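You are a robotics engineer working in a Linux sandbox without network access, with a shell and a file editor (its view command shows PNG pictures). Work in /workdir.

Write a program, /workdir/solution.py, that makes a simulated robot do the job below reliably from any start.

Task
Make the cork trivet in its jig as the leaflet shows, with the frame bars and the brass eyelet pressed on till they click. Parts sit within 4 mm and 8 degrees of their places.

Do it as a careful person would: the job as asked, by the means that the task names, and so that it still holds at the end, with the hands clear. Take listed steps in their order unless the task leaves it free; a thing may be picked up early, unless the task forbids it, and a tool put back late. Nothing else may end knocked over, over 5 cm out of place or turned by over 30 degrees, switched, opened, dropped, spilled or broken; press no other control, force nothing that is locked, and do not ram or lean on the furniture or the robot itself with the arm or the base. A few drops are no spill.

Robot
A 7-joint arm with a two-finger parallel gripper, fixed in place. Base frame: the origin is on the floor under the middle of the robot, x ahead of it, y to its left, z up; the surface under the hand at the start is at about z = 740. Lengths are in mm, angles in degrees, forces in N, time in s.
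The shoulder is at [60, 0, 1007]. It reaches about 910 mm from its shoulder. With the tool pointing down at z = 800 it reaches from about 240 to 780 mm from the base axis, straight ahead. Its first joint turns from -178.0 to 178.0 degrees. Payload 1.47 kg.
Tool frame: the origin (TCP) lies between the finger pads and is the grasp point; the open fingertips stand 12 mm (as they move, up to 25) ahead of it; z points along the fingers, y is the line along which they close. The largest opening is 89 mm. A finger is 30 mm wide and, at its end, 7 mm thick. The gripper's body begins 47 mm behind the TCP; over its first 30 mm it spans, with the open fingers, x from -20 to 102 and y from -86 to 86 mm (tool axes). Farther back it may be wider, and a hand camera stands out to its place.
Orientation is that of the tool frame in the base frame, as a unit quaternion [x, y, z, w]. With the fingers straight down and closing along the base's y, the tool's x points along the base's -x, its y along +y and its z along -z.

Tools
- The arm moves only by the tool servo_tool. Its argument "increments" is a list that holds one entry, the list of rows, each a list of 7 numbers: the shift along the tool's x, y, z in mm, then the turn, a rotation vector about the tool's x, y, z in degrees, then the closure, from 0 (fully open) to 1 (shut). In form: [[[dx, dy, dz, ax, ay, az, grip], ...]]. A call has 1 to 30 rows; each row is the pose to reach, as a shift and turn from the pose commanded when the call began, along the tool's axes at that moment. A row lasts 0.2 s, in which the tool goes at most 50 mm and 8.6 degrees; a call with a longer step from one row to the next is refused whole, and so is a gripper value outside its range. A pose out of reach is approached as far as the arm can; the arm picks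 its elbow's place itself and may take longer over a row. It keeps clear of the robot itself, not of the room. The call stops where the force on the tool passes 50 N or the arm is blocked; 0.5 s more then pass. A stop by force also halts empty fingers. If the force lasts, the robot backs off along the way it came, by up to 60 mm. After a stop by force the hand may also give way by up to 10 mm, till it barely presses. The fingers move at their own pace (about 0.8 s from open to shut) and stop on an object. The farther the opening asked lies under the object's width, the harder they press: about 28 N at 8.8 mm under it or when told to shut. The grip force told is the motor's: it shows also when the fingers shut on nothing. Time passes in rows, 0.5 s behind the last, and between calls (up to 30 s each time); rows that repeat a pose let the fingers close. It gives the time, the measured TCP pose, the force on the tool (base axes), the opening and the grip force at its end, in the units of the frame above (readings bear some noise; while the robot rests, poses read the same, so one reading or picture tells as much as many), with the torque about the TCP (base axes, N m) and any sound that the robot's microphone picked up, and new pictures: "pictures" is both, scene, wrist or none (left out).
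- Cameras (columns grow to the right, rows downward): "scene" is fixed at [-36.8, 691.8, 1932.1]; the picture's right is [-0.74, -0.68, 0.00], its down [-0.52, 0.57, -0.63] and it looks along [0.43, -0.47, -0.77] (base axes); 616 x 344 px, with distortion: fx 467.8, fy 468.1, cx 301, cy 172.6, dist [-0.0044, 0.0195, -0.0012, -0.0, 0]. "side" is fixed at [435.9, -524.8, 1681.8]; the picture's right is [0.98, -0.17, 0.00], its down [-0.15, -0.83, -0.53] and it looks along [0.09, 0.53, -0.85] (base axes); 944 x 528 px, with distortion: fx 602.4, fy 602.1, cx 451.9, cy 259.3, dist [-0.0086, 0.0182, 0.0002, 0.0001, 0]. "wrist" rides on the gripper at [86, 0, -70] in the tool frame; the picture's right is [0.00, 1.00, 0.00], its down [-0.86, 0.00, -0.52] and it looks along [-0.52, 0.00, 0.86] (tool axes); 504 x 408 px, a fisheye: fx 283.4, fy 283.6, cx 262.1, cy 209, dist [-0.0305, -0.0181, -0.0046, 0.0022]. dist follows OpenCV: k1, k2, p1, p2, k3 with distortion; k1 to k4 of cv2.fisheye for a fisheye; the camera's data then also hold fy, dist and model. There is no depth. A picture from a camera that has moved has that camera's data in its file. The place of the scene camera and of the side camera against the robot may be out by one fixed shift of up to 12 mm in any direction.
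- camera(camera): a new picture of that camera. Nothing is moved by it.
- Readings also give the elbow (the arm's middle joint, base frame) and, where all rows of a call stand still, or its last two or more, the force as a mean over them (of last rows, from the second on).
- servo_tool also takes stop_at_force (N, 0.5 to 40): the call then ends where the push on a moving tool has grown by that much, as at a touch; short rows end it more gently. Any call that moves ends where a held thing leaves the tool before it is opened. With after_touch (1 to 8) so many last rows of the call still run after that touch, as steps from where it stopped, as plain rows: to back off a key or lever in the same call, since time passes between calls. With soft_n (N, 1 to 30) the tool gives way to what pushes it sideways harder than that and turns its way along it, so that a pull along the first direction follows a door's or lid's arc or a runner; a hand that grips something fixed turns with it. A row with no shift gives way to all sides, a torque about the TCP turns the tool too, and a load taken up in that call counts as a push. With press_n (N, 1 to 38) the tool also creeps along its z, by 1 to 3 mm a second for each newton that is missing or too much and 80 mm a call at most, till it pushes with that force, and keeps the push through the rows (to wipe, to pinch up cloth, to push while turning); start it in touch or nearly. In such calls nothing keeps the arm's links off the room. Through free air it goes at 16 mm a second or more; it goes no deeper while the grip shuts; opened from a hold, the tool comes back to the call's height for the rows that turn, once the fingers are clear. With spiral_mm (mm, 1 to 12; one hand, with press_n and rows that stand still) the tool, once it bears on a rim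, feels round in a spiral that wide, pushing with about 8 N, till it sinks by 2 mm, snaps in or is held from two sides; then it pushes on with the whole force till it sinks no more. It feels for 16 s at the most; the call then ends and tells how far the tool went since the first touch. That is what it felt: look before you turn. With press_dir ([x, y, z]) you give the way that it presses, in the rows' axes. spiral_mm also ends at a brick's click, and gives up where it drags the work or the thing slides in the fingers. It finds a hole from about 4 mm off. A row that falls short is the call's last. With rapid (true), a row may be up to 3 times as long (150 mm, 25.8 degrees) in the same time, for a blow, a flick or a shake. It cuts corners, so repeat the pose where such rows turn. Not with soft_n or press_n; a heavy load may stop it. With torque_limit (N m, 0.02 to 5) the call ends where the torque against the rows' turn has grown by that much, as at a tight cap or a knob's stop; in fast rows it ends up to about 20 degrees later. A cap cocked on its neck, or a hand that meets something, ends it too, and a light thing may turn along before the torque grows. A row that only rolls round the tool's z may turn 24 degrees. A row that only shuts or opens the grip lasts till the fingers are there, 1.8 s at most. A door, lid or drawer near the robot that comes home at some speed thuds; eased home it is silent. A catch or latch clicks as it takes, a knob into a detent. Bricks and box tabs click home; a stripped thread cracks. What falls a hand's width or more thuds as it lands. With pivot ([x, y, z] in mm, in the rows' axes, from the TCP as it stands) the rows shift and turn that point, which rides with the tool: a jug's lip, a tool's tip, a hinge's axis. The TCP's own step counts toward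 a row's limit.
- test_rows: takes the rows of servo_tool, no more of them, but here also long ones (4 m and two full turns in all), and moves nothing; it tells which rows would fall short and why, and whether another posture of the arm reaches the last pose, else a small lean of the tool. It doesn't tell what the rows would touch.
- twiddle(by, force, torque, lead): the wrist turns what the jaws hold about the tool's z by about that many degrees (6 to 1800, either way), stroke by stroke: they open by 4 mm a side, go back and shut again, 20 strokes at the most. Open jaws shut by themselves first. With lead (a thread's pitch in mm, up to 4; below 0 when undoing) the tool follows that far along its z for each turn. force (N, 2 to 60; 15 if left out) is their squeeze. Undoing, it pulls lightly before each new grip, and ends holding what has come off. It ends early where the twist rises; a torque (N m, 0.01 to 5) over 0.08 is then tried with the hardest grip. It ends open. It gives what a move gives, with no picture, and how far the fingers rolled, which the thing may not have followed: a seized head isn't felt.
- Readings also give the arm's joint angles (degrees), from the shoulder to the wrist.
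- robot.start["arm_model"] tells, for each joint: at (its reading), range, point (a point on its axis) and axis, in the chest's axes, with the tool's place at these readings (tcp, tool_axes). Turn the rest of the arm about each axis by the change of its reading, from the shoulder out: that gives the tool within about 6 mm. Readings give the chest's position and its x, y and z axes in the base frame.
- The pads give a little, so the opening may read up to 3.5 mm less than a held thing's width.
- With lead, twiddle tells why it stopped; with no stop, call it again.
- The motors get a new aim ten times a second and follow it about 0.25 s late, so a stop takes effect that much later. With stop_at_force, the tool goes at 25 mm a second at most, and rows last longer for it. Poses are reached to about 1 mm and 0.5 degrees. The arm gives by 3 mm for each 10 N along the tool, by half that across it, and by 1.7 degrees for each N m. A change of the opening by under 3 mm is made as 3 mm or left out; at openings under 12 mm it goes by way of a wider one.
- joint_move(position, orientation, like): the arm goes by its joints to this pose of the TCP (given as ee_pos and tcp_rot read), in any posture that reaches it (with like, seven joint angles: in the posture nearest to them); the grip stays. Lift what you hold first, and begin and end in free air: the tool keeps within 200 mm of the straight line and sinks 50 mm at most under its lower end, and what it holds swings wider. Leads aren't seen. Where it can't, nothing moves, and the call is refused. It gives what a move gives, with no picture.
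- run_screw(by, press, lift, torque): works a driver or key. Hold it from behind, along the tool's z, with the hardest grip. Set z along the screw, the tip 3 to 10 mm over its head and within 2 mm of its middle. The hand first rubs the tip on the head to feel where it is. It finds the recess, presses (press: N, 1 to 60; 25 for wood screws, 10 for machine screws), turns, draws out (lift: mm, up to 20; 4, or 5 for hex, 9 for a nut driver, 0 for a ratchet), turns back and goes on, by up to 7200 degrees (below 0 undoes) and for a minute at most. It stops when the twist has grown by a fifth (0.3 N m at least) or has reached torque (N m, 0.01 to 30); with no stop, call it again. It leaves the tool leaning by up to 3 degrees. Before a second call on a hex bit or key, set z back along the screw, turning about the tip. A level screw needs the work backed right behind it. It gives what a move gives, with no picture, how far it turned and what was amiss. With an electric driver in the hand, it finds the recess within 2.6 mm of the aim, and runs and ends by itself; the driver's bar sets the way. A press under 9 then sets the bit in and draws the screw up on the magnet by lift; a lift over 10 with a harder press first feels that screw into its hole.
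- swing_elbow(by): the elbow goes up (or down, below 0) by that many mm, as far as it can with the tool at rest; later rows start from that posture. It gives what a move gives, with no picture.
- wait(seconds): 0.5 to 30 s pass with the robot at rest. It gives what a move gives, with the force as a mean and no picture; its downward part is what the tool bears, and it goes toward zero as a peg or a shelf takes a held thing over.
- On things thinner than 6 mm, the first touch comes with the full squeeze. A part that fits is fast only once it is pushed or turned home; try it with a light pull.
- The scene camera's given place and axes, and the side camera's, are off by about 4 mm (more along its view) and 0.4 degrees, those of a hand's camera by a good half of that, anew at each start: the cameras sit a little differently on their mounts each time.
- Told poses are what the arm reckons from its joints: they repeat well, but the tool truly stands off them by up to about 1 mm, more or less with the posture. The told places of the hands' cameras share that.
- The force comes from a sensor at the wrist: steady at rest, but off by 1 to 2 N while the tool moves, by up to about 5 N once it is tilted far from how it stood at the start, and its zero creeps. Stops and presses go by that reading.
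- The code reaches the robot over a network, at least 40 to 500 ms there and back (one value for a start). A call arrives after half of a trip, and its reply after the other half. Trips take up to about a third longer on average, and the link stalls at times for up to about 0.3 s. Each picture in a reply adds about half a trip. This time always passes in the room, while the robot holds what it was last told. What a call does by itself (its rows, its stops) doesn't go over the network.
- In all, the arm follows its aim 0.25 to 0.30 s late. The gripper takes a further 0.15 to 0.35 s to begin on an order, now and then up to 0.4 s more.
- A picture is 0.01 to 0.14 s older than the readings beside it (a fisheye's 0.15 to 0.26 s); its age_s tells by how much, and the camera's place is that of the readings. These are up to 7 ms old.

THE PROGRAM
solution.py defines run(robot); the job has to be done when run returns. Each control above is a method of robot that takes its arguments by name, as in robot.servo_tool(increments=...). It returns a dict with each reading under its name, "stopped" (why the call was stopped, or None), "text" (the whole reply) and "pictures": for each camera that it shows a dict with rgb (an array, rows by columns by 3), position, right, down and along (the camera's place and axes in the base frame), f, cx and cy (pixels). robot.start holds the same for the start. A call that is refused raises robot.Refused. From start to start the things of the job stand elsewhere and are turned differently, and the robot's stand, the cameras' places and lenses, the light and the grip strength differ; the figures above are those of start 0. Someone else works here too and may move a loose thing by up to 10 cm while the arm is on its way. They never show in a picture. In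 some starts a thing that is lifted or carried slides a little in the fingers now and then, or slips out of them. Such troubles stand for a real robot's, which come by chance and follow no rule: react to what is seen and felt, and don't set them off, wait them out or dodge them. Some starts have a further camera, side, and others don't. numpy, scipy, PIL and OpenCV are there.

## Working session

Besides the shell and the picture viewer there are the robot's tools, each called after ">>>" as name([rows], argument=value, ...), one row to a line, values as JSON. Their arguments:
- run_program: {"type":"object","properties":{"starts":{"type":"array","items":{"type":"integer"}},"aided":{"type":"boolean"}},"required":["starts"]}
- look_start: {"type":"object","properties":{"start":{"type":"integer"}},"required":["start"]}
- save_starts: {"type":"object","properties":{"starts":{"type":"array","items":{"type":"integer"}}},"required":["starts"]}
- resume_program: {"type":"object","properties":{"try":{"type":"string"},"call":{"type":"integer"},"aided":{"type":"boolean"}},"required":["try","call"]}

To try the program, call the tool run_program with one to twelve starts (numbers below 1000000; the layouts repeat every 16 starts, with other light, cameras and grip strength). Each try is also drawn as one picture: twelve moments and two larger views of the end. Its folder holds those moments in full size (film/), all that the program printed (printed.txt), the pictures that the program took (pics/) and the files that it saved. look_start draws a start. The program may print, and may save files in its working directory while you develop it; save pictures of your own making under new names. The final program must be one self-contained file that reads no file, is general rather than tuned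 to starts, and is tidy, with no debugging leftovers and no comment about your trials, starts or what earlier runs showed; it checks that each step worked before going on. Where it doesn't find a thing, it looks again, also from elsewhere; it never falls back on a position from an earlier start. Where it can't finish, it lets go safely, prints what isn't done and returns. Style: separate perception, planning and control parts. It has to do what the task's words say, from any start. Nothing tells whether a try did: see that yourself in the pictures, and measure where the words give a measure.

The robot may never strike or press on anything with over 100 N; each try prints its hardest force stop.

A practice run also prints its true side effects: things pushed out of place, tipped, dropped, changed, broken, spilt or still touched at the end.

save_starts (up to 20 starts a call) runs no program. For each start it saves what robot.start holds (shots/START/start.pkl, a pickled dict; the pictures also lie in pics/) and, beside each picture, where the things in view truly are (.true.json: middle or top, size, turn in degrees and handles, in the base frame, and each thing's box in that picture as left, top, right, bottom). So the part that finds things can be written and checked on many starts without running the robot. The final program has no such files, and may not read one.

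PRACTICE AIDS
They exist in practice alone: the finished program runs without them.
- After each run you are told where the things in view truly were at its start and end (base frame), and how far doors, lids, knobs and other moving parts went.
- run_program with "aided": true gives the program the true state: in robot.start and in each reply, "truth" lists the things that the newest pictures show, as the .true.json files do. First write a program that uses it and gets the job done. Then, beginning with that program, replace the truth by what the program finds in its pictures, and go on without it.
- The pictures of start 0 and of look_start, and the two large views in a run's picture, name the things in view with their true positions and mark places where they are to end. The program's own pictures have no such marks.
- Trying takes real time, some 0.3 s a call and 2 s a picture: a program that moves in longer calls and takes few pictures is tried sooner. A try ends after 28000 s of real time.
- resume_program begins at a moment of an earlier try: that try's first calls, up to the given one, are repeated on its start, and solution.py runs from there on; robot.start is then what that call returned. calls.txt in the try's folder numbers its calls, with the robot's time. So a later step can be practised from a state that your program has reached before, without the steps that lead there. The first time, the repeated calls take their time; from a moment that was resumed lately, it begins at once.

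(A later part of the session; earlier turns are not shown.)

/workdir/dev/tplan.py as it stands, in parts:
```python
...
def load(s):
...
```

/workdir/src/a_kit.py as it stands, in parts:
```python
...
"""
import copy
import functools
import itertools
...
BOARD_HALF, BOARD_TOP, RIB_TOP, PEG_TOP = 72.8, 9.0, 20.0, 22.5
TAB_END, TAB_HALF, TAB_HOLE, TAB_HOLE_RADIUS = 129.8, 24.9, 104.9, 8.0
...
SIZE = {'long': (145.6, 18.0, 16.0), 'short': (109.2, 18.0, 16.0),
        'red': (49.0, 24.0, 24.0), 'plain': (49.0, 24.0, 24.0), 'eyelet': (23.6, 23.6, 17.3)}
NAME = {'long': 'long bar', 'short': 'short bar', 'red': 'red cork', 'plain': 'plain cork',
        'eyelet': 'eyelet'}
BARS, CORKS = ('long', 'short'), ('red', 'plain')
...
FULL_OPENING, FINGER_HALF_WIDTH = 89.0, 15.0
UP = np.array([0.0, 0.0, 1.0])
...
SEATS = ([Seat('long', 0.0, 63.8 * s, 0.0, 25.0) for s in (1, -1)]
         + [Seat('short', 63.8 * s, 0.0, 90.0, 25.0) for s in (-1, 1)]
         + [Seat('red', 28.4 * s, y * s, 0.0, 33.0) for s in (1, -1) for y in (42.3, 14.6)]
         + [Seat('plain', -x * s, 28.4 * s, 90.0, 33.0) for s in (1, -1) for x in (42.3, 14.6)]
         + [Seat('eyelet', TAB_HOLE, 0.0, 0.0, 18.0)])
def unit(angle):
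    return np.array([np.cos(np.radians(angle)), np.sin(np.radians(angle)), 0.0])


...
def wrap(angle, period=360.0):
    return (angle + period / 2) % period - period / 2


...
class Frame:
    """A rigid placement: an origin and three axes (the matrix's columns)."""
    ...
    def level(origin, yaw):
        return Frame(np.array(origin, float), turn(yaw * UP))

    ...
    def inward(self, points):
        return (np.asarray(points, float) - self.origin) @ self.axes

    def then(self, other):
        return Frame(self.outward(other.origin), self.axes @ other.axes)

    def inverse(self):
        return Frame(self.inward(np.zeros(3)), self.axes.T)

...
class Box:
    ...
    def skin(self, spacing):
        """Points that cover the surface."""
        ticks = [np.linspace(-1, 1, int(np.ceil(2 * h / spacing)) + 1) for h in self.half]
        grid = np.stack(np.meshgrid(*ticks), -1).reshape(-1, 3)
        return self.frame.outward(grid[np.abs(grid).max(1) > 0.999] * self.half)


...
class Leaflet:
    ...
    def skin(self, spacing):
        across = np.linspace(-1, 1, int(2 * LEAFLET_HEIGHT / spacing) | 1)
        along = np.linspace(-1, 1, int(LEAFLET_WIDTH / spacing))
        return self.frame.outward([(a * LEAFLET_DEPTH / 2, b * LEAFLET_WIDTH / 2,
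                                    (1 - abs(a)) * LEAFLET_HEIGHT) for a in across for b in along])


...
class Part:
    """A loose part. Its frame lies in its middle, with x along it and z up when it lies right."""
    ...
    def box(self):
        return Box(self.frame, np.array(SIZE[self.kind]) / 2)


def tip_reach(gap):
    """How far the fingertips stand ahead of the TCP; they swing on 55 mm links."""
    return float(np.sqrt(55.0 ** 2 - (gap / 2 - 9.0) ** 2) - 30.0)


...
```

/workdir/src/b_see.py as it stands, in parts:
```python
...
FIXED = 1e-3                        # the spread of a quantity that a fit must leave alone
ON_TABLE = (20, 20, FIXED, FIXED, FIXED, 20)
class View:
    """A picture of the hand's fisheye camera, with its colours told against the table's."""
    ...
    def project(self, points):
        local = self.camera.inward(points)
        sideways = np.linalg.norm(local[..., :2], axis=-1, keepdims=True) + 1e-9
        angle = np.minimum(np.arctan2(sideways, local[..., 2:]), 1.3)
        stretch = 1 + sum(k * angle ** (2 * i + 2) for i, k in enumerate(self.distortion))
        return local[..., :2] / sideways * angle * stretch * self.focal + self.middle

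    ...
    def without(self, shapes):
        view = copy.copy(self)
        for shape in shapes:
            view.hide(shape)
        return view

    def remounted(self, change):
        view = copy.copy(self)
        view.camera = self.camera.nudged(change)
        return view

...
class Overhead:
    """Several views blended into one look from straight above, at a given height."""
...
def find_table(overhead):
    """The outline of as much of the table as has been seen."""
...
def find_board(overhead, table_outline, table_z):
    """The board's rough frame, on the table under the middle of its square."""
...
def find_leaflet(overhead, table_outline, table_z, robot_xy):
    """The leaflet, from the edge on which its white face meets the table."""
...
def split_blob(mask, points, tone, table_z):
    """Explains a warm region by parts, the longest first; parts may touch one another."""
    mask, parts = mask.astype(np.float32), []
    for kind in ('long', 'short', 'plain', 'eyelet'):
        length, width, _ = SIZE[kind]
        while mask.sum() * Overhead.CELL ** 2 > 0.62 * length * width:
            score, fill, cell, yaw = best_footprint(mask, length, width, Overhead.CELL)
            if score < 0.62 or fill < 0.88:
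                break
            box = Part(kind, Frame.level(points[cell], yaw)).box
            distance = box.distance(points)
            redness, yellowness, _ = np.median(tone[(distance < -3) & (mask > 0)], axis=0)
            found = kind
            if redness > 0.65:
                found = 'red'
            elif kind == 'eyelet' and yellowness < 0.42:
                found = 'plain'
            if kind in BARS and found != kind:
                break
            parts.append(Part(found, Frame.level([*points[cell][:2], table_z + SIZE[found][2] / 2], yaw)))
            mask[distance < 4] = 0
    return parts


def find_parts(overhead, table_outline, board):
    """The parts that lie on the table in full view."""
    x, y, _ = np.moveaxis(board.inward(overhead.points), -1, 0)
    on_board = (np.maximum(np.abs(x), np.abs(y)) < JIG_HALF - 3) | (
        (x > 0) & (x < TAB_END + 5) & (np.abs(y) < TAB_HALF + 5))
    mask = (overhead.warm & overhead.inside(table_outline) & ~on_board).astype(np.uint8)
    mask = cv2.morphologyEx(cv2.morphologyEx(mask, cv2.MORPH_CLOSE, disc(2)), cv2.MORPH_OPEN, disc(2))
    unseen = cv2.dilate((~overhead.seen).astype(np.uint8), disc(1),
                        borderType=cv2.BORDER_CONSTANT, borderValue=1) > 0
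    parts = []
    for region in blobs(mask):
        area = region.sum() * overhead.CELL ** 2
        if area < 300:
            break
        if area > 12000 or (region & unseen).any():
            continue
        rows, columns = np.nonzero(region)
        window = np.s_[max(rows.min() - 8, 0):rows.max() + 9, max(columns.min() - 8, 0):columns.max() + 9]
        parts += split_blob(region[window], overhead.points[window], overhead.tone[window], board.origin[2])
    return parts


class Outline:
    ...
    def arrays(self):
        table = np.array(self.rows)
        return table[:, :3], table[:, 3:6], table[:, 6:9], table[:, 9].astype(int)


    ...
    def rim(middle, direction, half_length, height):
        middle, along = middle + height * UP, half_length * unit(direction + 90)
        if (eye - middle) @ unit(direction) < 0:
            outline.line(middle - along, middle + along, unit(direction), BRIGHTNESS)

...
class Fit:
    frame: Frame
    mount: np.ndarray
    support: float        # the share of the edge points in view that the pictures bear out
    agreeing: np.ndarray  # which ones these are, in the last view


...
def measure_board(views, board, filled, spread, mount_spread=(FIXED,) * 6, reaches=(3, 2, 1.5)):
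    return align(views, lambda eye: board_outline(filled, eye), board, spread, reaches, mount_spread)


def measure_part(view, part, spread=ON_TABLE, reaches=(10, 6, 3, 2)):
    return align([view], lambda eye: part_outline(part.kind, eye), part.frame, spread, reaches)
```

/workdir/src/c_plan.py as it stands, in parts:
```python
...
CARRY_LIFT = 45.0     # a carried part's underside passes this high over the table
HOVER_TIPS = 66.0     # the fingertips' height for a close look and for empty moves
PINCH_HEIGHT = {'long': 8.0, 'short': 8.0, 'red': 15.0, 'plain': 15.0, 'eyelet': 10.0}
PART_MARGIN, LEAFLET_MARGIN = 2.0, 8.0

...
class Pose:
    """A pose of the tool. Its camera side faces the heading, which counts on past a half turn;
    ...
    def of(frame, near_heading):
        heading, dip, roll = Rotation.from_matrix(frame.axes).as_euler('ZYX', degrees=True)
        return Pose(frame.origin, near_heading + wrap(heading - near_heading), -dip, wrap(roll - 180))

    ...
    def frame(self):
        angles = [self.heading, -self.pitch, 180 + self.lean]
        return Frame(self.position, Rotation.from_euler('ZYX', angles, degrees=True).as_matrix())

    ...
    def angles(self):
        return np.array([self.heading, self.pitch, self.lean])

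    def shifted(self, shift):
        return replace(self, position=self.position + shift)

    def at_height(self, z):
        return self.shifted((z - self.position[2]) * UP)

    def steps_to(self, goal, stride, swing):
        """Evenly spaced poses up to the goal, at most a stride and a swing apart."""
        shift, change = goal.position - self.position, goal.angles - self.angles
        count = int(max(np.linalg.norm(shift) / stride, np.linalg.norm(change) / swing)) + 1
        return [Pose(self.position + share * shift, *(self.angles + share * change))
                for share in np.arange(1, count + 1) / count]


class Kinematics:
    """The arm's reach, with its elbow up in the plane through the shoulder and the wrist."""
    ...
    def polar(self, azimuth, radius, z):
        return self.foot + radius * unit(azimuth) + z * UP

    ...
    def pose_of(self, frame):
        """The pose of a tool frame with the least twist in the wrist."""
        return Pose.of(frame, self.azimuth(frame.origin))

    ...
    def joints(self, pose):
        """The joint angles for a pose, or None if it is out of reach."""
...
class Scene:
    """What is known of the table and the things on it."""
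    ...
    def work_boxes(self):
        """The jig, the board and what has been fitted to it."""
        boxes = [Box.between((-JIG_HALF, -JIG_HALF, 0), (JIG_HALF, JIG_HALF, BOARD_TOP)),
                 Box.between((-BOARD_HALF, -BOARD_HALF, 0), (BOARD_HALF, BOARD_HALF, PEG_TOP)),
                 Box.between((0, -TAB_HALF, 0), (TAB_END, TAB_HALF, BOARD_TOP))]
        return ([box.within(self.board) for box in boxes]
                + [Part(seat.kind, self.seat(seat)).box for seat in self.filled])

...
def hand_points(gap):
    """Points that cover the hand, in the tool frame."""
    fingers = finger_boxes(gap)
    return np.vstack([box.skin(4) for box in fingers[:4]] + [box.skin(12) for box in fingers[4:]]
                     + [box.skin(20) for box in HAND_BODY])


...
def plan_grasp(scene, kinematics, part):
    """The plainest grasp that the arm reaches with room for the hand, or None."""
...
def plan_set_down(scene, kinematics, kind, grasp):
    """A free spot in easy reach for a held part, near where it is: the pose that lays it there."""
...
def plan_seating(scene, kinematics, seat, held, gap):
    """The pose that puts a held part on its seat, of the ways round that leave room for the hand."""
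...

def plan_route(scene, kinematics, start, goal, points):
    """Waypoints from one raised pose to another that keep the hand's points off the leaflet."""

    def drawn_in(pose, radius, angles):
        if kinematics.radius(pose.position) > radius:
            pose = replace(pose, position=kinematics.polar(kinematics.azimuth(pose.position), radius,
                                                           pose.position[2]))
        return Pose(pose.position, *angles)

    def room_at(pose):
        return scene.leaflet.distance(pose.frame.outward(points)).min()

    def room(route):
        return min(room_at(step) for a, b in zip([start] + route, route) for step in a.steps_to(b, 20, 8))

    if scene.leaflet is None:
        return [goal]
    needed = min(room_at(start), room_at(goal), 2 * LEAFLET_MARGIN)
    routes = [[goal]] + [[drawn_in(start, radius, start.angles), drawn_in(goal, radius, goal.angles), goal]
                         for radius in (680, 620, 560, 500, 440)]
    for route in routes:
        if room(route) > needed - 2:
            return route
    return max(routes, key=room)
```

```bash
cd /workdir; cat > src/d_control.py <<'E'


# ======================================================================================
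# Control
# ======================================================================================

class Arm:
    """Moves the arm and its gripper, and keeps track of the pose that was last commanded."""
    STRIDE, SWING = 30.0, 7.0   # the most that the tool shifts and turns in a row
    ROWS_A_CALL = 24
    STIFFNESS, SIDE_STIFFNESS = 2.2, 6.5   # N/mm, along the tool and across it
    HARDEST_PRESS = 42.0

    def __init__(self, robot, kinematics):
        self.robot, self.kinematics = robot, kinematics
        self.reply = robot.start
        self.aim = kinematics.pose_of(self.tool)
        self.closure = 0.0
        self.clicks = 0

    @property
    def tool(self):
        return Frame(np.array(self.reply['ee_pos'], float), Rotation.from_quat(self.reply['tcp_rot']).as_matrix())

    @property
    def pose(self):
        return Pose.of(self.tool, self.aim.heading)

    @property
    def gap(self):
        return float(self.reply['finger_gap'])

    @property
    def force(self):
        return np.array(self.reply['force'], float)

    @property
    def tips_z(self):
        return self.tool.outward([0, 0, tip_reach(self.gap)])[2]

    def holds(self, width):
        return self.closure == 1.0 and width - 4 < self.gap < width + 3

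    def _note(self, reply):
        self.reply = reply
        self.clicks += any(sound in str(reply.get('heard')) for sound in ('snap', 'click'))

    def _servo(self, poses, loaded=False, **options):
        """Runs one call through the poses; tells whether it went to its end."""
        steps = [self.aim.frame.inverse().then(pose.frame) for pose in poses]
        rows = [[*step.origin.tolist(), *Rotation.from_matrix(step.axes).as_rotvec(degrees=True).tolist(),
                 self.closure] for step in steps]
        self._note(self.robot.servo_tool(increments=[rows], **options))
        self.aim = poses[-1]
        astray = (np.linalg.norm(self.pose.position - self.aim.position) > 6
                  or np.abs(self.pose.angles - self.aim.angles).max() > 2.5)
        if self.reply['stopped'] or (astray and not loaded):
            self.aim = self.pose
            return False
        return True

    def move(self, waypoints, picture=False):
        """Goes through free air, resting at each waypoint; tells whether it arrived."""
        poses = []
        for start, goal in zip([self.aim] + waypoints, waypoints):
            poses += start.steps_to(goal, self.STRIDE, self.SWING) + [goal]
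        poses += [waypoints[-1]] * (2 if picture else 0)
        calls = -(-len(poses) // self.ROWS_A_CALL)
        for index in range(calls):
            options = {'pictures': 'wrist'} if picture and index == calls - 1 else {}
            if not self._servo(poses[index * len(poses) // calls:(index + 1) * len(poses) // calls], **options):
                return False
        return True

    def take_posture(self, pose):
        """Goes to a pose by the joints, into the posture that the planner reckons with."""
        self._note(self.robot.joint_move(position=pose.position.tolist(),
                                         orientation=Rotation.from_matrix(pose.frame.axes).as_quat().tolist(),
                                         like=self.kinematics.joints(pose).tolist()))
        self.aim = pose

    def settle(self, goal):
        """Trims the command until the measured pose is the goal."""
        for _ in range(4):
            shift, change = goal.position - self.pose.position, goal.angles - self.pose.angles
            if np.linalg.norm(shift[:2]) < 0.2 and abs(shift[2]) < 1 and abs(change[0]) < 0.2:
                break
            if not self.move([Pose(self.aim.position + shift, *(self.aim.angles + change))]):
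                break

    def feel_down(self, z, force):
        """Lowers the tool to a height or to a light touch; tells whether it got to the height."""
        goal = self.aim.shifted((z - self.pose.position[2]) * UP)
        arrived = self._servo(self.aim.steps_to(goal, 10, self.SWING), stop_at_force=force)
        if not arrived:
            self.aim = goal.at_height(self.pose.position[2])
        return arrived

    def feel_round(self, force, width):
        """Feels for a hole in a spiral, from a touch on its rim."""
        self._servo([self.aim] * 3, loaded=True, press_n=force, spiral_mm=width)
        self.aim = self.pose.shifted(-max(self.force[2], 0) / self.STIFFNESS * UP)

    def press(self, free_force):
        """Pushes straight down from a touch, harder and harder till a click; tells if one came."""
        clicks, depth, push = self.clicks, 4.0, np.zeros(3)
        for _ in range(14):
            goal = self.aim.shifted(push * (1, 1, 0) / self.SIDE_STIFFNESS - depth * UP)
            went = self._servo([goal] * 2, loaded=True)
            push = self.force - free_force
            if not went or self.clicks > clicks or push[2] > self.HARDEST_PRESS - 1.5:
                break
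            depth = min(2.5, (self.HARDEST_PRESS - push[2]) / self.STIFFNESS)
        return self.clicks > clicks

    def prepare_gap(self, gap):
        """Sets the gap that the fingers take during the next move."""
        self.closure = float(np.clip(1 - (gap + 0.5) / FULL_OPENING, 0, 1))

    def open_to(self, gap):
        self.prepare_gap(gap)
        self._servo([self.aim] * 2, loaded=True)

    def shut(self):
        self.closure = 1.0
        self._servo([self.aim] * 2, loaded=True)
E
cat > src/e_job.py <<'E'


# ======================================================================================
# The job
# ======================================================================================

class Setback(Exception):
    """A step went wrong in a way that a fresh look and a new attempt may put right."""


class Stuck(Exception):
    """The job cannot be carried on."""


# Stations of the survey: azimuth from the board, radius and pitch, ring by ring.
SURVEY_HEIGHT = 310.0
SURVEY_RINGS = (((-36, 560, 31), (0, 560, 31), (36, 560, 31), (20, 430, 20), (-20, 430, 20)),
                ((-18, 640, 31), (18, 640, 31), (55, 500, 25), (0, 400, 10), (-55, 500, 25)),
                ((-70, 620, 31), (-30, 720, 31), (30, 720, 31), (70, 620, 31)))
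ATTEMPTS = 8
TOUCH = 4.0


class Job:
    def __init__(self, robot):
        self.kinematics = Kinematics(robot.start)
        self.arm = Arm(robot, self.kinematics)
        self.scene = Scene()
        self.mount, self.table_tint = np.zeros(6), None
        self.load = None  # the part in the hand, with its frame told in the tool frame

    # ---- moving and looking ----------------------------------------------------------

    def height(self, above_table):
        return self.scene.table_z + above_table

    def hand_and_load(self):
        points = hand_points(round(max(self.arm.gap, FULL_OPENING * (1 - self.arm.closure))))
        return np.vstack([points, self.load.box.skin(8)]) if self.load else points

    def raised(self, pose):
        """The pose at the height at which the hand and its load pass over everything."""
        lowest = pose.frame.outward(self.hand_and_load())[:, 2].min()
        return pose.shifted((self.height(CARRY_LIFT if self.load else HOVER_TIPS) - lowest) * UP)

    def go(self, waypoints, picture=False):
        if not self.arm.move(waypoints, picture):
            raise Setback('a move was cut short')

    def travel(self, goal, picture=False):
        """Rises, then goes to a raised pose by a way that keeps off the leaflet."""
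        start = max(self.arm.aim, self.raised(self.arm.aim), key=lambda pose: pose.position[2])
        route = plan_route(self.scene, self.kinematics, start, goal, self.hand_and_load())
        self.go([start] * (start is not self.arm.aim) + route, picture)

    def look_from(self, pose):
        self.travel(pose, picture=True)
        view = View(self.arm.reply['pictures']['wrist'], self.arm.tool, self.arm.gap, self.mount, self.table_tint)
        if self.table_tint is None:
            self.table_tint = view.table_tint
        return view

    def look_down(self, azimuth, radius, pitch):
        self.arm.prepare_gap(FULL_OPENING)
        return self.look_from(Pose(self.kinematics.polar(azimuth, radius, self.height(SURVEY_HEIGHT)), azimuth, pitch))

    def touch_height(self, highest, lowest):
        """Feels with shut fingers for the top of what lies under them; None if nothing does."""
        arm = self.arm
        self.go([arm.aim.shifted((self.height(highest) - arm.tips_z) * UP)])
        if arm.gap > 2:
            arm.shut()
        if arm.feel_down(self.height(lowest) + tip_reach(0), TOUCH):
            return None
        return arm.tips_z - self.scene.table_z

    # ---- getting to know the table ---------------------------------------------------

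    def overhead(self, views, height):
        middle = self.kinematics.polar(np.mean([self.kinematics.azimuth(view.tool.origin) for view in views]), 560, 0)
        return Overhead(views, middle, 620, self.height(height))

    def find_the_work(self):
        """Turns from side to side until the board is in view."""
        arm, scene = self.arm, self.scene
        azimuth = self.kinematics.azimuth(arm.aim.position)
        ready = self.kinematics.polar(azimuth, 400, max(arm.aim.position[2], self.height(SURVEY_HEIGHT + 50)))
        self.go([replace(arm.aim, position=ready)])
        arm.take_posture(Pose(ready, azimuth))
        for radius, offset in itertools.product((560, 440), (0, -35, 35, -70, 70, -105, 105)):
            overhead = self.overhead([self.look_down(azimuth / 2 + offset, radius, 31)], BOARD_TOP)
            scene.table_outline = find_table(overhead)
            if scene.table_outline is not None:
                scene.board = find_board(overhead, scene.table_outline, scene.table_z)
                if scene.board:
                    return
        raise Stuck('the board is nowhere to be seen')

    def calibrate(self):
        """Feels the board's height, and fits the board and the camera's mount to close views."""
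        scene = self.scene
        outward = scene.board.yaw + min((90, -90), key=lambda side: abs(wrap(
            scene.board.yaw + side - self.kinematics.azimuth(scene.board.origin))))
        outward = self.kinematics.pose_of(Pose(scene.board.origin, outward).frame).heading
        views = []
        for ahead, aside, height, twist in ((-70, 0, 150, 0), (-10, 64, 90, 0), (-64, 0, 80, 90),
                                            (0, 0, 110, -90), (-10, -64, 70, 0)):
            spot = scene.board.origin + ahead * unit(outward) + aside * unit(outward + 90)
            views.append(self.look_from(Pose(spot + height * UP, outward + twist)))
        fit = measure_board(views, scene.board, [], ON_TABLE, (4, 4, 4, 1, 1, 1), (14, 8, 4, 2, 1.5))
        self.travel(self.raised(Pose(fit.frame.outward([TAB_HOLE - 16, 0, 0]), outward + 90 * 0)))
        top = self.touch_height(BOARD_TOP + 25, BOARD_TOP - 15)
        if top is None:
            raise Setback('the tab is not where it was seen')
        scene.table_z += top - BOARD_TOP
        board = Frame.level([*fit.frame.origin[:2], scene.table_z], fit.frame.yaw)
        again = measure_board([view.remounted(fit.mount) for view in views], board, [], ON_TABLE,
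                              (4, 4, 4, 1, 1, 1), (6, 3, 2, 1.5))
        if again.support < 0.7:
            raise Setback('the board is not made out')
        scene.board = again.frame
        self.mount = self.mount + fit.mount + again.mount
        return fit.mount + again.mount

    def wanted(self):
        return collections.Counter(seat.kind for seat in SEATS if seat not in self.scene.filled)

    def survey_ring(self, ring):
        azimuth = self.kinematics.azimuth(self.scene.board.origin)
        return [self.look_down(azimuth + offset, radius, pitch) for offset, radius, pitch in ring]

    def read_table(self, views):
        scene = self.scene
        overhead = self.overhead(views, 0)
        scene.table_outline = find_table(overhead)
        scene.leaflet = find_leaflet(overhead, scene.table_outline, scene.table_z,
                                     self.kinematics.foot[:2]) or scene.leaflet

    def survey(self, views=()):
        """Looks over the table, from more and more places, until all loose parts are found."""
        scene, views = self.scene, list(views)
        for ring in SURVEY_RINGS:
            if not views or ring is not SURVEY_RINGS[0]:
                views += self.survey_ring(ring)
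            self.read_table(views)
            blinds = scene.work_boxes()[1:] + [scene.leaflet] * (scene.leaflet is not None)
            overhead = self.overhead([view.without(blinds) for view in views], 11)
            scene.parts = find_parts(overhead, scene.table_outline, scene.board, ring is SURVEY_RINGS[0])
            if not self.wanted() - collections.Counter(part.kind for part in scene.parts):
                return

    def prepare(self):
        self.find_the_work()
        views = self.survey_ring(SURVEY_RINGS[0])
        self.read_table(views)
        self.scene.board = find_board(self.overhead(views, BOARD_TOP), self.scene.table_outline,
                                      self.scene.table_z) or self.scene.board
        change = self.calibrate()
        self.survey([view.remounted(change) for view in views])

    # ---- taking a part ---------------------------------------------------------------

    def choose(self, kind):
        """The part of a kind that is plainest to take, and its grasp."""
        options = [(part, plan_grasp(self.scene, self.kinematics, part))
                   for part in self.scene.parts if part.kind == kind]
        options = [(part, grasp) for part, grasp in options if grasp]
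        if not options:
            raise Setback(f'no {NAME[kind]} lies where it can be taken')
        return min(options, key=lambda option: (not option[1].fit_to_seat, np.linalg.norm(
            option[0].frame.origin - self.scene.board.origin)))

    def look_closely(self, part, grasp):
        """Measures a part from over its grasp, and plans the grasp anew."""
        self.arm.prepare_gap(max(grasp.opening, 60))
        view = self.look_from(self.raised(grasp.pose))
        fit = measure_part(view, part)
        if fit.support < 0.75:
            raise Setback(f'the {NAME[part.kind]} is not where it was seen')
        part.frame = fit.frame
        grasp = plan_grasp(self.scene, self.kinematics, part)
        if grasp is None:
            raise Setback(f'the {NAME[part.kind]} cannot be taken')
        return grasp

    def pick(self, part, grasp):
        arm = self.arm
        arm.prepare_gap(grasp.opening)
        self.travel(self.raised(grasp.pose))
        above = grasp.pose.shifted(30 * UP)
        self.go([above])
        arm.settle(above)
        if not arm.feel_down(grasp.pose.position[2], TOUCH + 2):
            raise Setback('the fingers met something on the way down')
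        slack = arm.tool.inverse().then(grasp.pose.frame).origin * (1, 0, 1)
        arm.shut()
        if not arm.holds(grasp.width):
            raise Setback(f'the {NAME[part.kind]} is not between the fingers')
        self.scene.parts.remove(part)
        self.load = Part(part.kind, Frame(grasp.held.origin + slack, grasp.held.axes))

    def set_down(self, grasp):
        """Lays the held part on a free spot within easy reach."""
        arm = self.arm
        pose = plan_set_down(self.scene, self.kinematics, self.load.kind, grasp)
        if pose is None:
            raise Stuck('there is no free spot on the table')
        if grasp.pose.pitch:
            self.travel(self.raised(replace(grasp.pose, heading=self.kinematics.azimuth(grasp.pose.position))))
        self.travel(self.raised(pose))
        arm.feel_down(pose.position[2] - 1, TOUCH)
        laid = arm.tool.then(self.load.frame)
        part = Part(self.load.kind, Frame.level([*laid.origin[:2], self.height(SIZE[self.load.kind][2] / 2)], laid.yaw))
        arm.open_to(grasp.width + 14)
        self.load = None
        self.scene.parts.append(part)
        self.travel(self.raised(replace(pose, pitch=0)))
        return part

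    def take(self, kind):
        """Gets a part into the hand so that it can go to its seat."""
        part, grasp = self.choose(kind)
        for _ in range(4):
            grasp = self.look_closely(part, grasp)
            self.pick(part, grasp)
            if grasp.fit_to_seat:
                return grasp
            part = self.set_down(grasp)
            grasp = plan_grasp(self.scene, self.kinematics, part) or grasp
        raise Setback(f'the {NAME[kind]} gives no good grip')

    # ---- fitting a part --------------------------------------------------------------

    def line_up(self, seat, grasp):
        """Measures the held part and the board in one picture; gives the pose that seats it."""
        scene = self.scene
        pose = plan_seating(scene, self.kinematics, seat, self.load.frame, grasp.width)
        if pose is None:
            raise Stuck(f'the seat of the {NAME[seat.kind]} is out of reach')
        view = self.look_from(self.raised(pose))
        expected = Part(seat.kind, view.tool.then(self.load.frame))
        fit = measure_held(view, expected)
        held = view.tool.inverse().then(fit.frame)
        self.load = Part(seat.kind, held)
        board = measure_board([view.without([Part(seat.kind, fit.frame).box])], scene.board, scene.filled,
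                              (1.5, 1.5, FIXED, FIXED, FIXED, 1))
        if board.support > 0.6:
            scene.board = board.frame
        return Pose.of(seating_frame(scene.seat(seat), seat.kind, held, pose), pose.heading)

    def insert(self, seat, seated):
        """Lowers the held part into its seat as far as the fingers can go, and lets go."""
        arm, kind = self.arm, seat.kind
        underside = seat.top - SIZE[kind][2]
        ready = seated.shifted((ENTRY[kind] + 2.5 - underside) * UP)
        self.go([ready])
        arm.settle(ready)
        goal = max(seated.position[2] + 3, self.height(LOWEST_TIPS[kind]) + tip_reach(arm.gap))
        if not arm.feel_down(goal, TOUCH) and arm.pose.position[2] > goal + 3:
            arm.feel_round(8, 3)
            if arm.pose.position[2] > goal + 3:
                raise Setback(f'the {NAME[kind]} does not go into its seat')
        arm.open_to(arm.gap + (6 if kind in CORKS else 9))
        self.load = None

    def make_fast(self, seat, clicks):
        """Checks by touch that the part lies in its seat, and presses it home if it is to click."""
        arm, name = self.arm, NAME[seat.kind]
        self.go([arm.aim.shifted((self.height(seat.top + 16) - arm.tips_z) * UP)])
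        over = replace(arm.aim, position=self.scene.seat(seat).origin, pitch=0, lean=0)
        arm.closure = 1.0
        self.go([over.at_height(self.height(seat.top + 16) + tip_reach(0))])
        free_force = arm.force
        top = self.touch_height(seat.top + 14, seat.top - 4)
        if top is None or top > seat.top + (2 if seat.kind in CORKS else 4):
            raise Setback(f'the {name} does not lie in its seat')
        if seat.kind not in CORKS and arm.clicks == clicks and not arm.press(free_force):
            raise Setback(f'the {name} does not click')

    def fill(self, seat):
        grasp = self.take(seat.kind)
        clicks = self.arm.clicks
        self.insert(seat, self.line_up(seat, grasp))
        self.make_fast(seat, clicks)
        self.scene.filled.append(seat)

    def withdraw(self):
        self.travel(Pose(self.kinematics.polar(self.kinematics.azimuth(self.scene.board.origin), 430,
                                               self.height(SURVEY_HEIGHT)), self.kinematics.azimuth(self.scene.board.origin)))


def run(robot):
    job = Job(robot)
    job.prepare()
    for seat in SEATS:
        for _ in range(3):
            try:
                job.fill(seat)
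                break
            except Setback as setback:
                print('SETBACK', seat, setback)
                if job.load or job.arm.tips_z < job.height(40) and np.linalg.norm((job.arm.tool.origin - job.scene.board.origin)[:2]) < 120:
                    job.go([job.raised(job.arm.aim)], True)
                    return
                job.survey()
        else:
            return
    job.withdraw()
E
python3 - <<'E'
p='/workdir/src/a_kit.py'; s=open(p).read()
s=s.replace("import copy\n","import collections\nimport copy\n"); open(p,'w').write(s)
p='/workdir/src/c_plan.py'; s=open(p).read()
s=s.replace("PART_MARGIN, LEAFLET_MARGIN = 2.0, 8.0","""ENTRY = {'long': PEG_TOP, 'short': 25.0, 'red': 33.0, 'plain': 33.0, 'eyelet': BOARD_TOP}
LOWEST_TIPS = {'long': RIB_TOP + 1.5, 'short': RIB_TOP + 1.5, 'red': 30.0, 'plain': 30.0, 'eyelet': BOARD_TOP + 2}
PART_MARGIN, LEAFLET_MARGIN = 2.0, 8.0""")
s=s.replace('''def plan_route(''','''def seating_frame(seat, kind, held, near):
    """The tool frame nearest to a pose that lays a held part on a seat."""
    part = near.frame.then(held)
    if kind == 'eyelet':
        goal = Frame.level(seat.origin, part.yaw)
    else:
        goal = Frame.level(seat.origin, part.yaw + wrap(seat.yaw - part.yaw, 180))
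    return goal.then(held.inverse())


def plan_route(''')
open(p,'w').write(s)
p='/workdir/src/b_see.py'; s=open(p).read()
s=s.replace('''def find_parts(overhead, table_outline, board):
    """The parts that lie on the table in full view."""''','''def find_parts(overhead, table_outline, board, in_full_view=True):
    """The parts that lie on the table."""''')
s=s.replace("unseen = cv2.dilate((~overhead.seen).astype","unseen = cv2.dilate((~overhead.seen & ~on_board).astype")
s=s.replace("if area > 12000 or (region & unseen).any():","if area > 12000 or (in_full_view and (region & unseen).any()):")
s=s.replace("""            found = kind
            if redness > 0.65:
                found = 'red'
            elif kind == 'eyelet' and yellowness < 0.42:
                found = 'plain'
""","""            found = 'red' if redness > 0.65 else kind
""").replace("redness, yellowness, _ = np.median(tone[(distance < -3) & (mask > 0)], axis=0)","redness = np.median(tone[(distance < -3) & (mask > 0), 0])")
s+='''

def measure_held(view, part):
    spread = {'long': (3, 1.5, 0.5, FIXED, 0.5, 2), 'short': (3, 1.5, 0.5, FIXED, 0.5, 2),
              'eyelet': (2, 2, FIXED, FIXED, FIXED, FIXED)}.get(part.kind, (FIXED, 1, FIXED, FIXED, FIXED, FIXED))
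    return measure_part(view, part, spread, (5, 3, 2))
'''
open(p,'w').write(s)
E
cat > dev/debug.py <<'E'


# ---- development logging ----
import pickle as _pk, sys as _sys, traceback as _tb
_LOG=[]; _TXT=[]; _FITS=[]
def _say(*a): _TXT.append(' '.join(str(x) for x in a))
class _Proxy:
    def __init__(s,r): s._r=r; s.start=r.start; s.Refused=r.Refused; s.n=0
    def __getattr__(s,name):
        fn=getattr(s._r,name)
        def call(**kw):
            f=_sys._getframe(1); names=[]
            while f:
                if f.f_code.co_name not in ('_servo','move','go','run','_run0','<module>','call') and 'self' in f.f_locals and type(f.f_locals['self']).__name__ in('Arm','Job'): names.append(f.f_code.co_name)
                f=f.f_back
            r=fn(**kw); s.n+=1; tag='<'.join(names[:3])
            P=Pose.of(Frame(np.array(r['ee_pos']),Rotation.from_quat(r['tcp_rot']).as_matrix()),0)
            _say(f"{s.n:3d} t{r['time_s']:6.1f} {tag:34s}",r['ee_pos'],P.angles.round(1).tolist(),'F',r['force'],'g',r['finger_gap'],'J',[round(r['joint angles'][i]) for i in (2,4,5,6)],'PIC' if r.get('pictures') else '',r.get('heard') or '',(r['stopped'] or '')[:110])
            if kw.get('spiral_mm'): _say('     ',r['text'][-400:].replace('\n',' | '))
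            _LOG.append((s.n,tag,r)); return r
        return call
_align0=align
def align(views,outline_from,frame,spread,reaches,mount_spread=(FIXED,)*6):
    fit=_align0(views,outline_from,frame,spread,reaches,mount_spread)
    d=frame.inverse().then(fit.frame); f=_sys._getframe(1); who=f.f_code.co_name+'<'+f.f_back.f_code.co_name
    _say('      FIT',who,getattr(f.f_locals.get('part'),'kind',''),'d',d.origin.round(2).tolist(),Rotation.from_matrix(d.axes).as_rotvec(degrees=True).round(2).tolist(),'sup',round(fit.support,2),'at',fit.frame.origin.round(1).tolist(),round(fit.frame.yaw,1),fit.mount.round(2).tolist() if fit.mount.any() else '')
    e=outline_from(frame.inward(views[-1].camera.origin)).arrays()[0]
    _FITS.append(dict(n=_LOG[-1][0] if _LOG else 0,who=who,kind=getattr(f.f_locals.get('part'),'kind',''),px=views[-1].remounted(fit.mount).project(fit.frame.outward(e)),agree=fit.agreeing,start=(frame.origin,frame.axes),end=(fit.frame.origin,fit.frame.axes),cam=(views[-1].camera.origin,views[-1].camera.axes),support=fit.support))
    return fit
_find0=find_parts
def find_parts(*a,**k):
    P=_find0(*a,**k); _say('      PARTS',[(p.kind,*p.frame.origin[:2].round().astype(int).tolist(),round(p.frame.yaw)) for p in P]); return P
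_sb0=Setback.__init__
def _sb(self,*a): _sb0(self,*a); _say('   !!! SETBACK',*a)
Setback.__init__=_sb
_run0=run
def run(robot):
    try: _run0(_Proxy(robot))
    except Exception: print(_tb.format_exc()[-900:]); _say(_tb.format_exc())
    finally:
        open('log.txt','w').write('\n'.join(_TXT)+'\n'); _pk.dump((_LOG,_FITS,robot.start),open('log.pkl','wb'))
E
cat > build.sh <<'E'
#!/bin/sh
cd /workdir
cat src/a_kit.py src/b_see.py src/c_plan.py src/d_control.py src/e_job.py > solution.py
[ "$1" = final ] || cat dev/debug.py $1 >> solution.py
python3 -m py_compile solution.py && rm -rf __pycache__
E
chmod +x build.sh; ./build.sh; df -h /workdir | tail -1
```

```text
/dev/vda        252G  1.6G   80G   2% /
```

>>> run_program(starts=[2])

```text
start 2: the program ran to its end; ended at 223 s after 112 calls; force stops 0; side effects: none; picture: runs/007_start2/film.png
truly, at the start (base frame, mm): red stained cork middle [517.0, -214.0, 752.0], turned -83.0 degrees; red stained cork middle [621.0, -316.0, 752.0], turned -108.0 degrees; red stained cork middle [688.0, -319.0, 752.0], turned -83.0 degrees; red stained cork middle [748.0, -234.0, 752.0], turned -75.0 degrees; plain cork middle [563.0, -382.0, 752.0], turned -83.0 degrees; plain cork middle [486.0, -142.0, 752.0], turned -80.0 degrees; plain cork middle [621.0, -236.0, 752.0], turned -83.0 degrees; plain cork middle [757.0, -327.0, 752.0], turned -92.0 degrees; long frame bar middle [596.0, 108.0, 748.0], turned -7.0 degrees; short frame bar middle [728.0, 232.0, 748.0], turned 73.0 degrees; long frame bar middle [462.0, 377.0, 748.0], turned 25.0 degrees; short frame bar middle [471.0, -1.0, 748.0], turned -34.0 degrees; brass eyelet middle [453.0, 225.0, 748.0], turned 80.0 degrees;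 trivet board middle [636.0, -46.0, 751.0], turned -88.0 degrees
truly, at the end (base frame, mm): red stained cork middle [517.0, -214.0, 752.0], turned -83.0 degrees; red stained cork middle [621.0, -316.0, 752.0], turned -108.0 degrees; red stained cork middle [688.0, -319.0, 752.0], turned -83.0 degrees; red stained cork middle [748.0, -234.0, 752.0], turned -75.0 degrees; plain cork middle [563.0, -382.0, 752.0], turned -83.0 degrees; plain cork middle [486.0, -142.0, 752.0], turned -80.0 degrees; plain cork middle [621.0, -236.0, 752.0], turned -83.0 degrees; plain cork middle [757.0, -327.0, 752.0], turned -92.0 degrees; long frame bar middle [699.0, -15.0, 757.0], turned -88.0 degrees; short frame bar middle [638.0, -82.0, 758.0], turned 92.0 degrees; long frame bar middle [572.0, -20.0, 757.0], turned -88.0 degrees; short frame bar middle [633.0, 46.0, 757.0], turned -88.0 degrees; brass eyelet middle [453.0, 225.0, 748.0], turned 80.0 degrees; trivet board middle [637.0, -46.0, 751.0], turned -88.0 degrees; trivet leaflet middle [899.0, -117.0, 873.0], turned -94.0 degrees
SETBACK Seat(kind='short', x=63.8, y=0.0, yaw=90.0, top=25.0) a move was cut short
```

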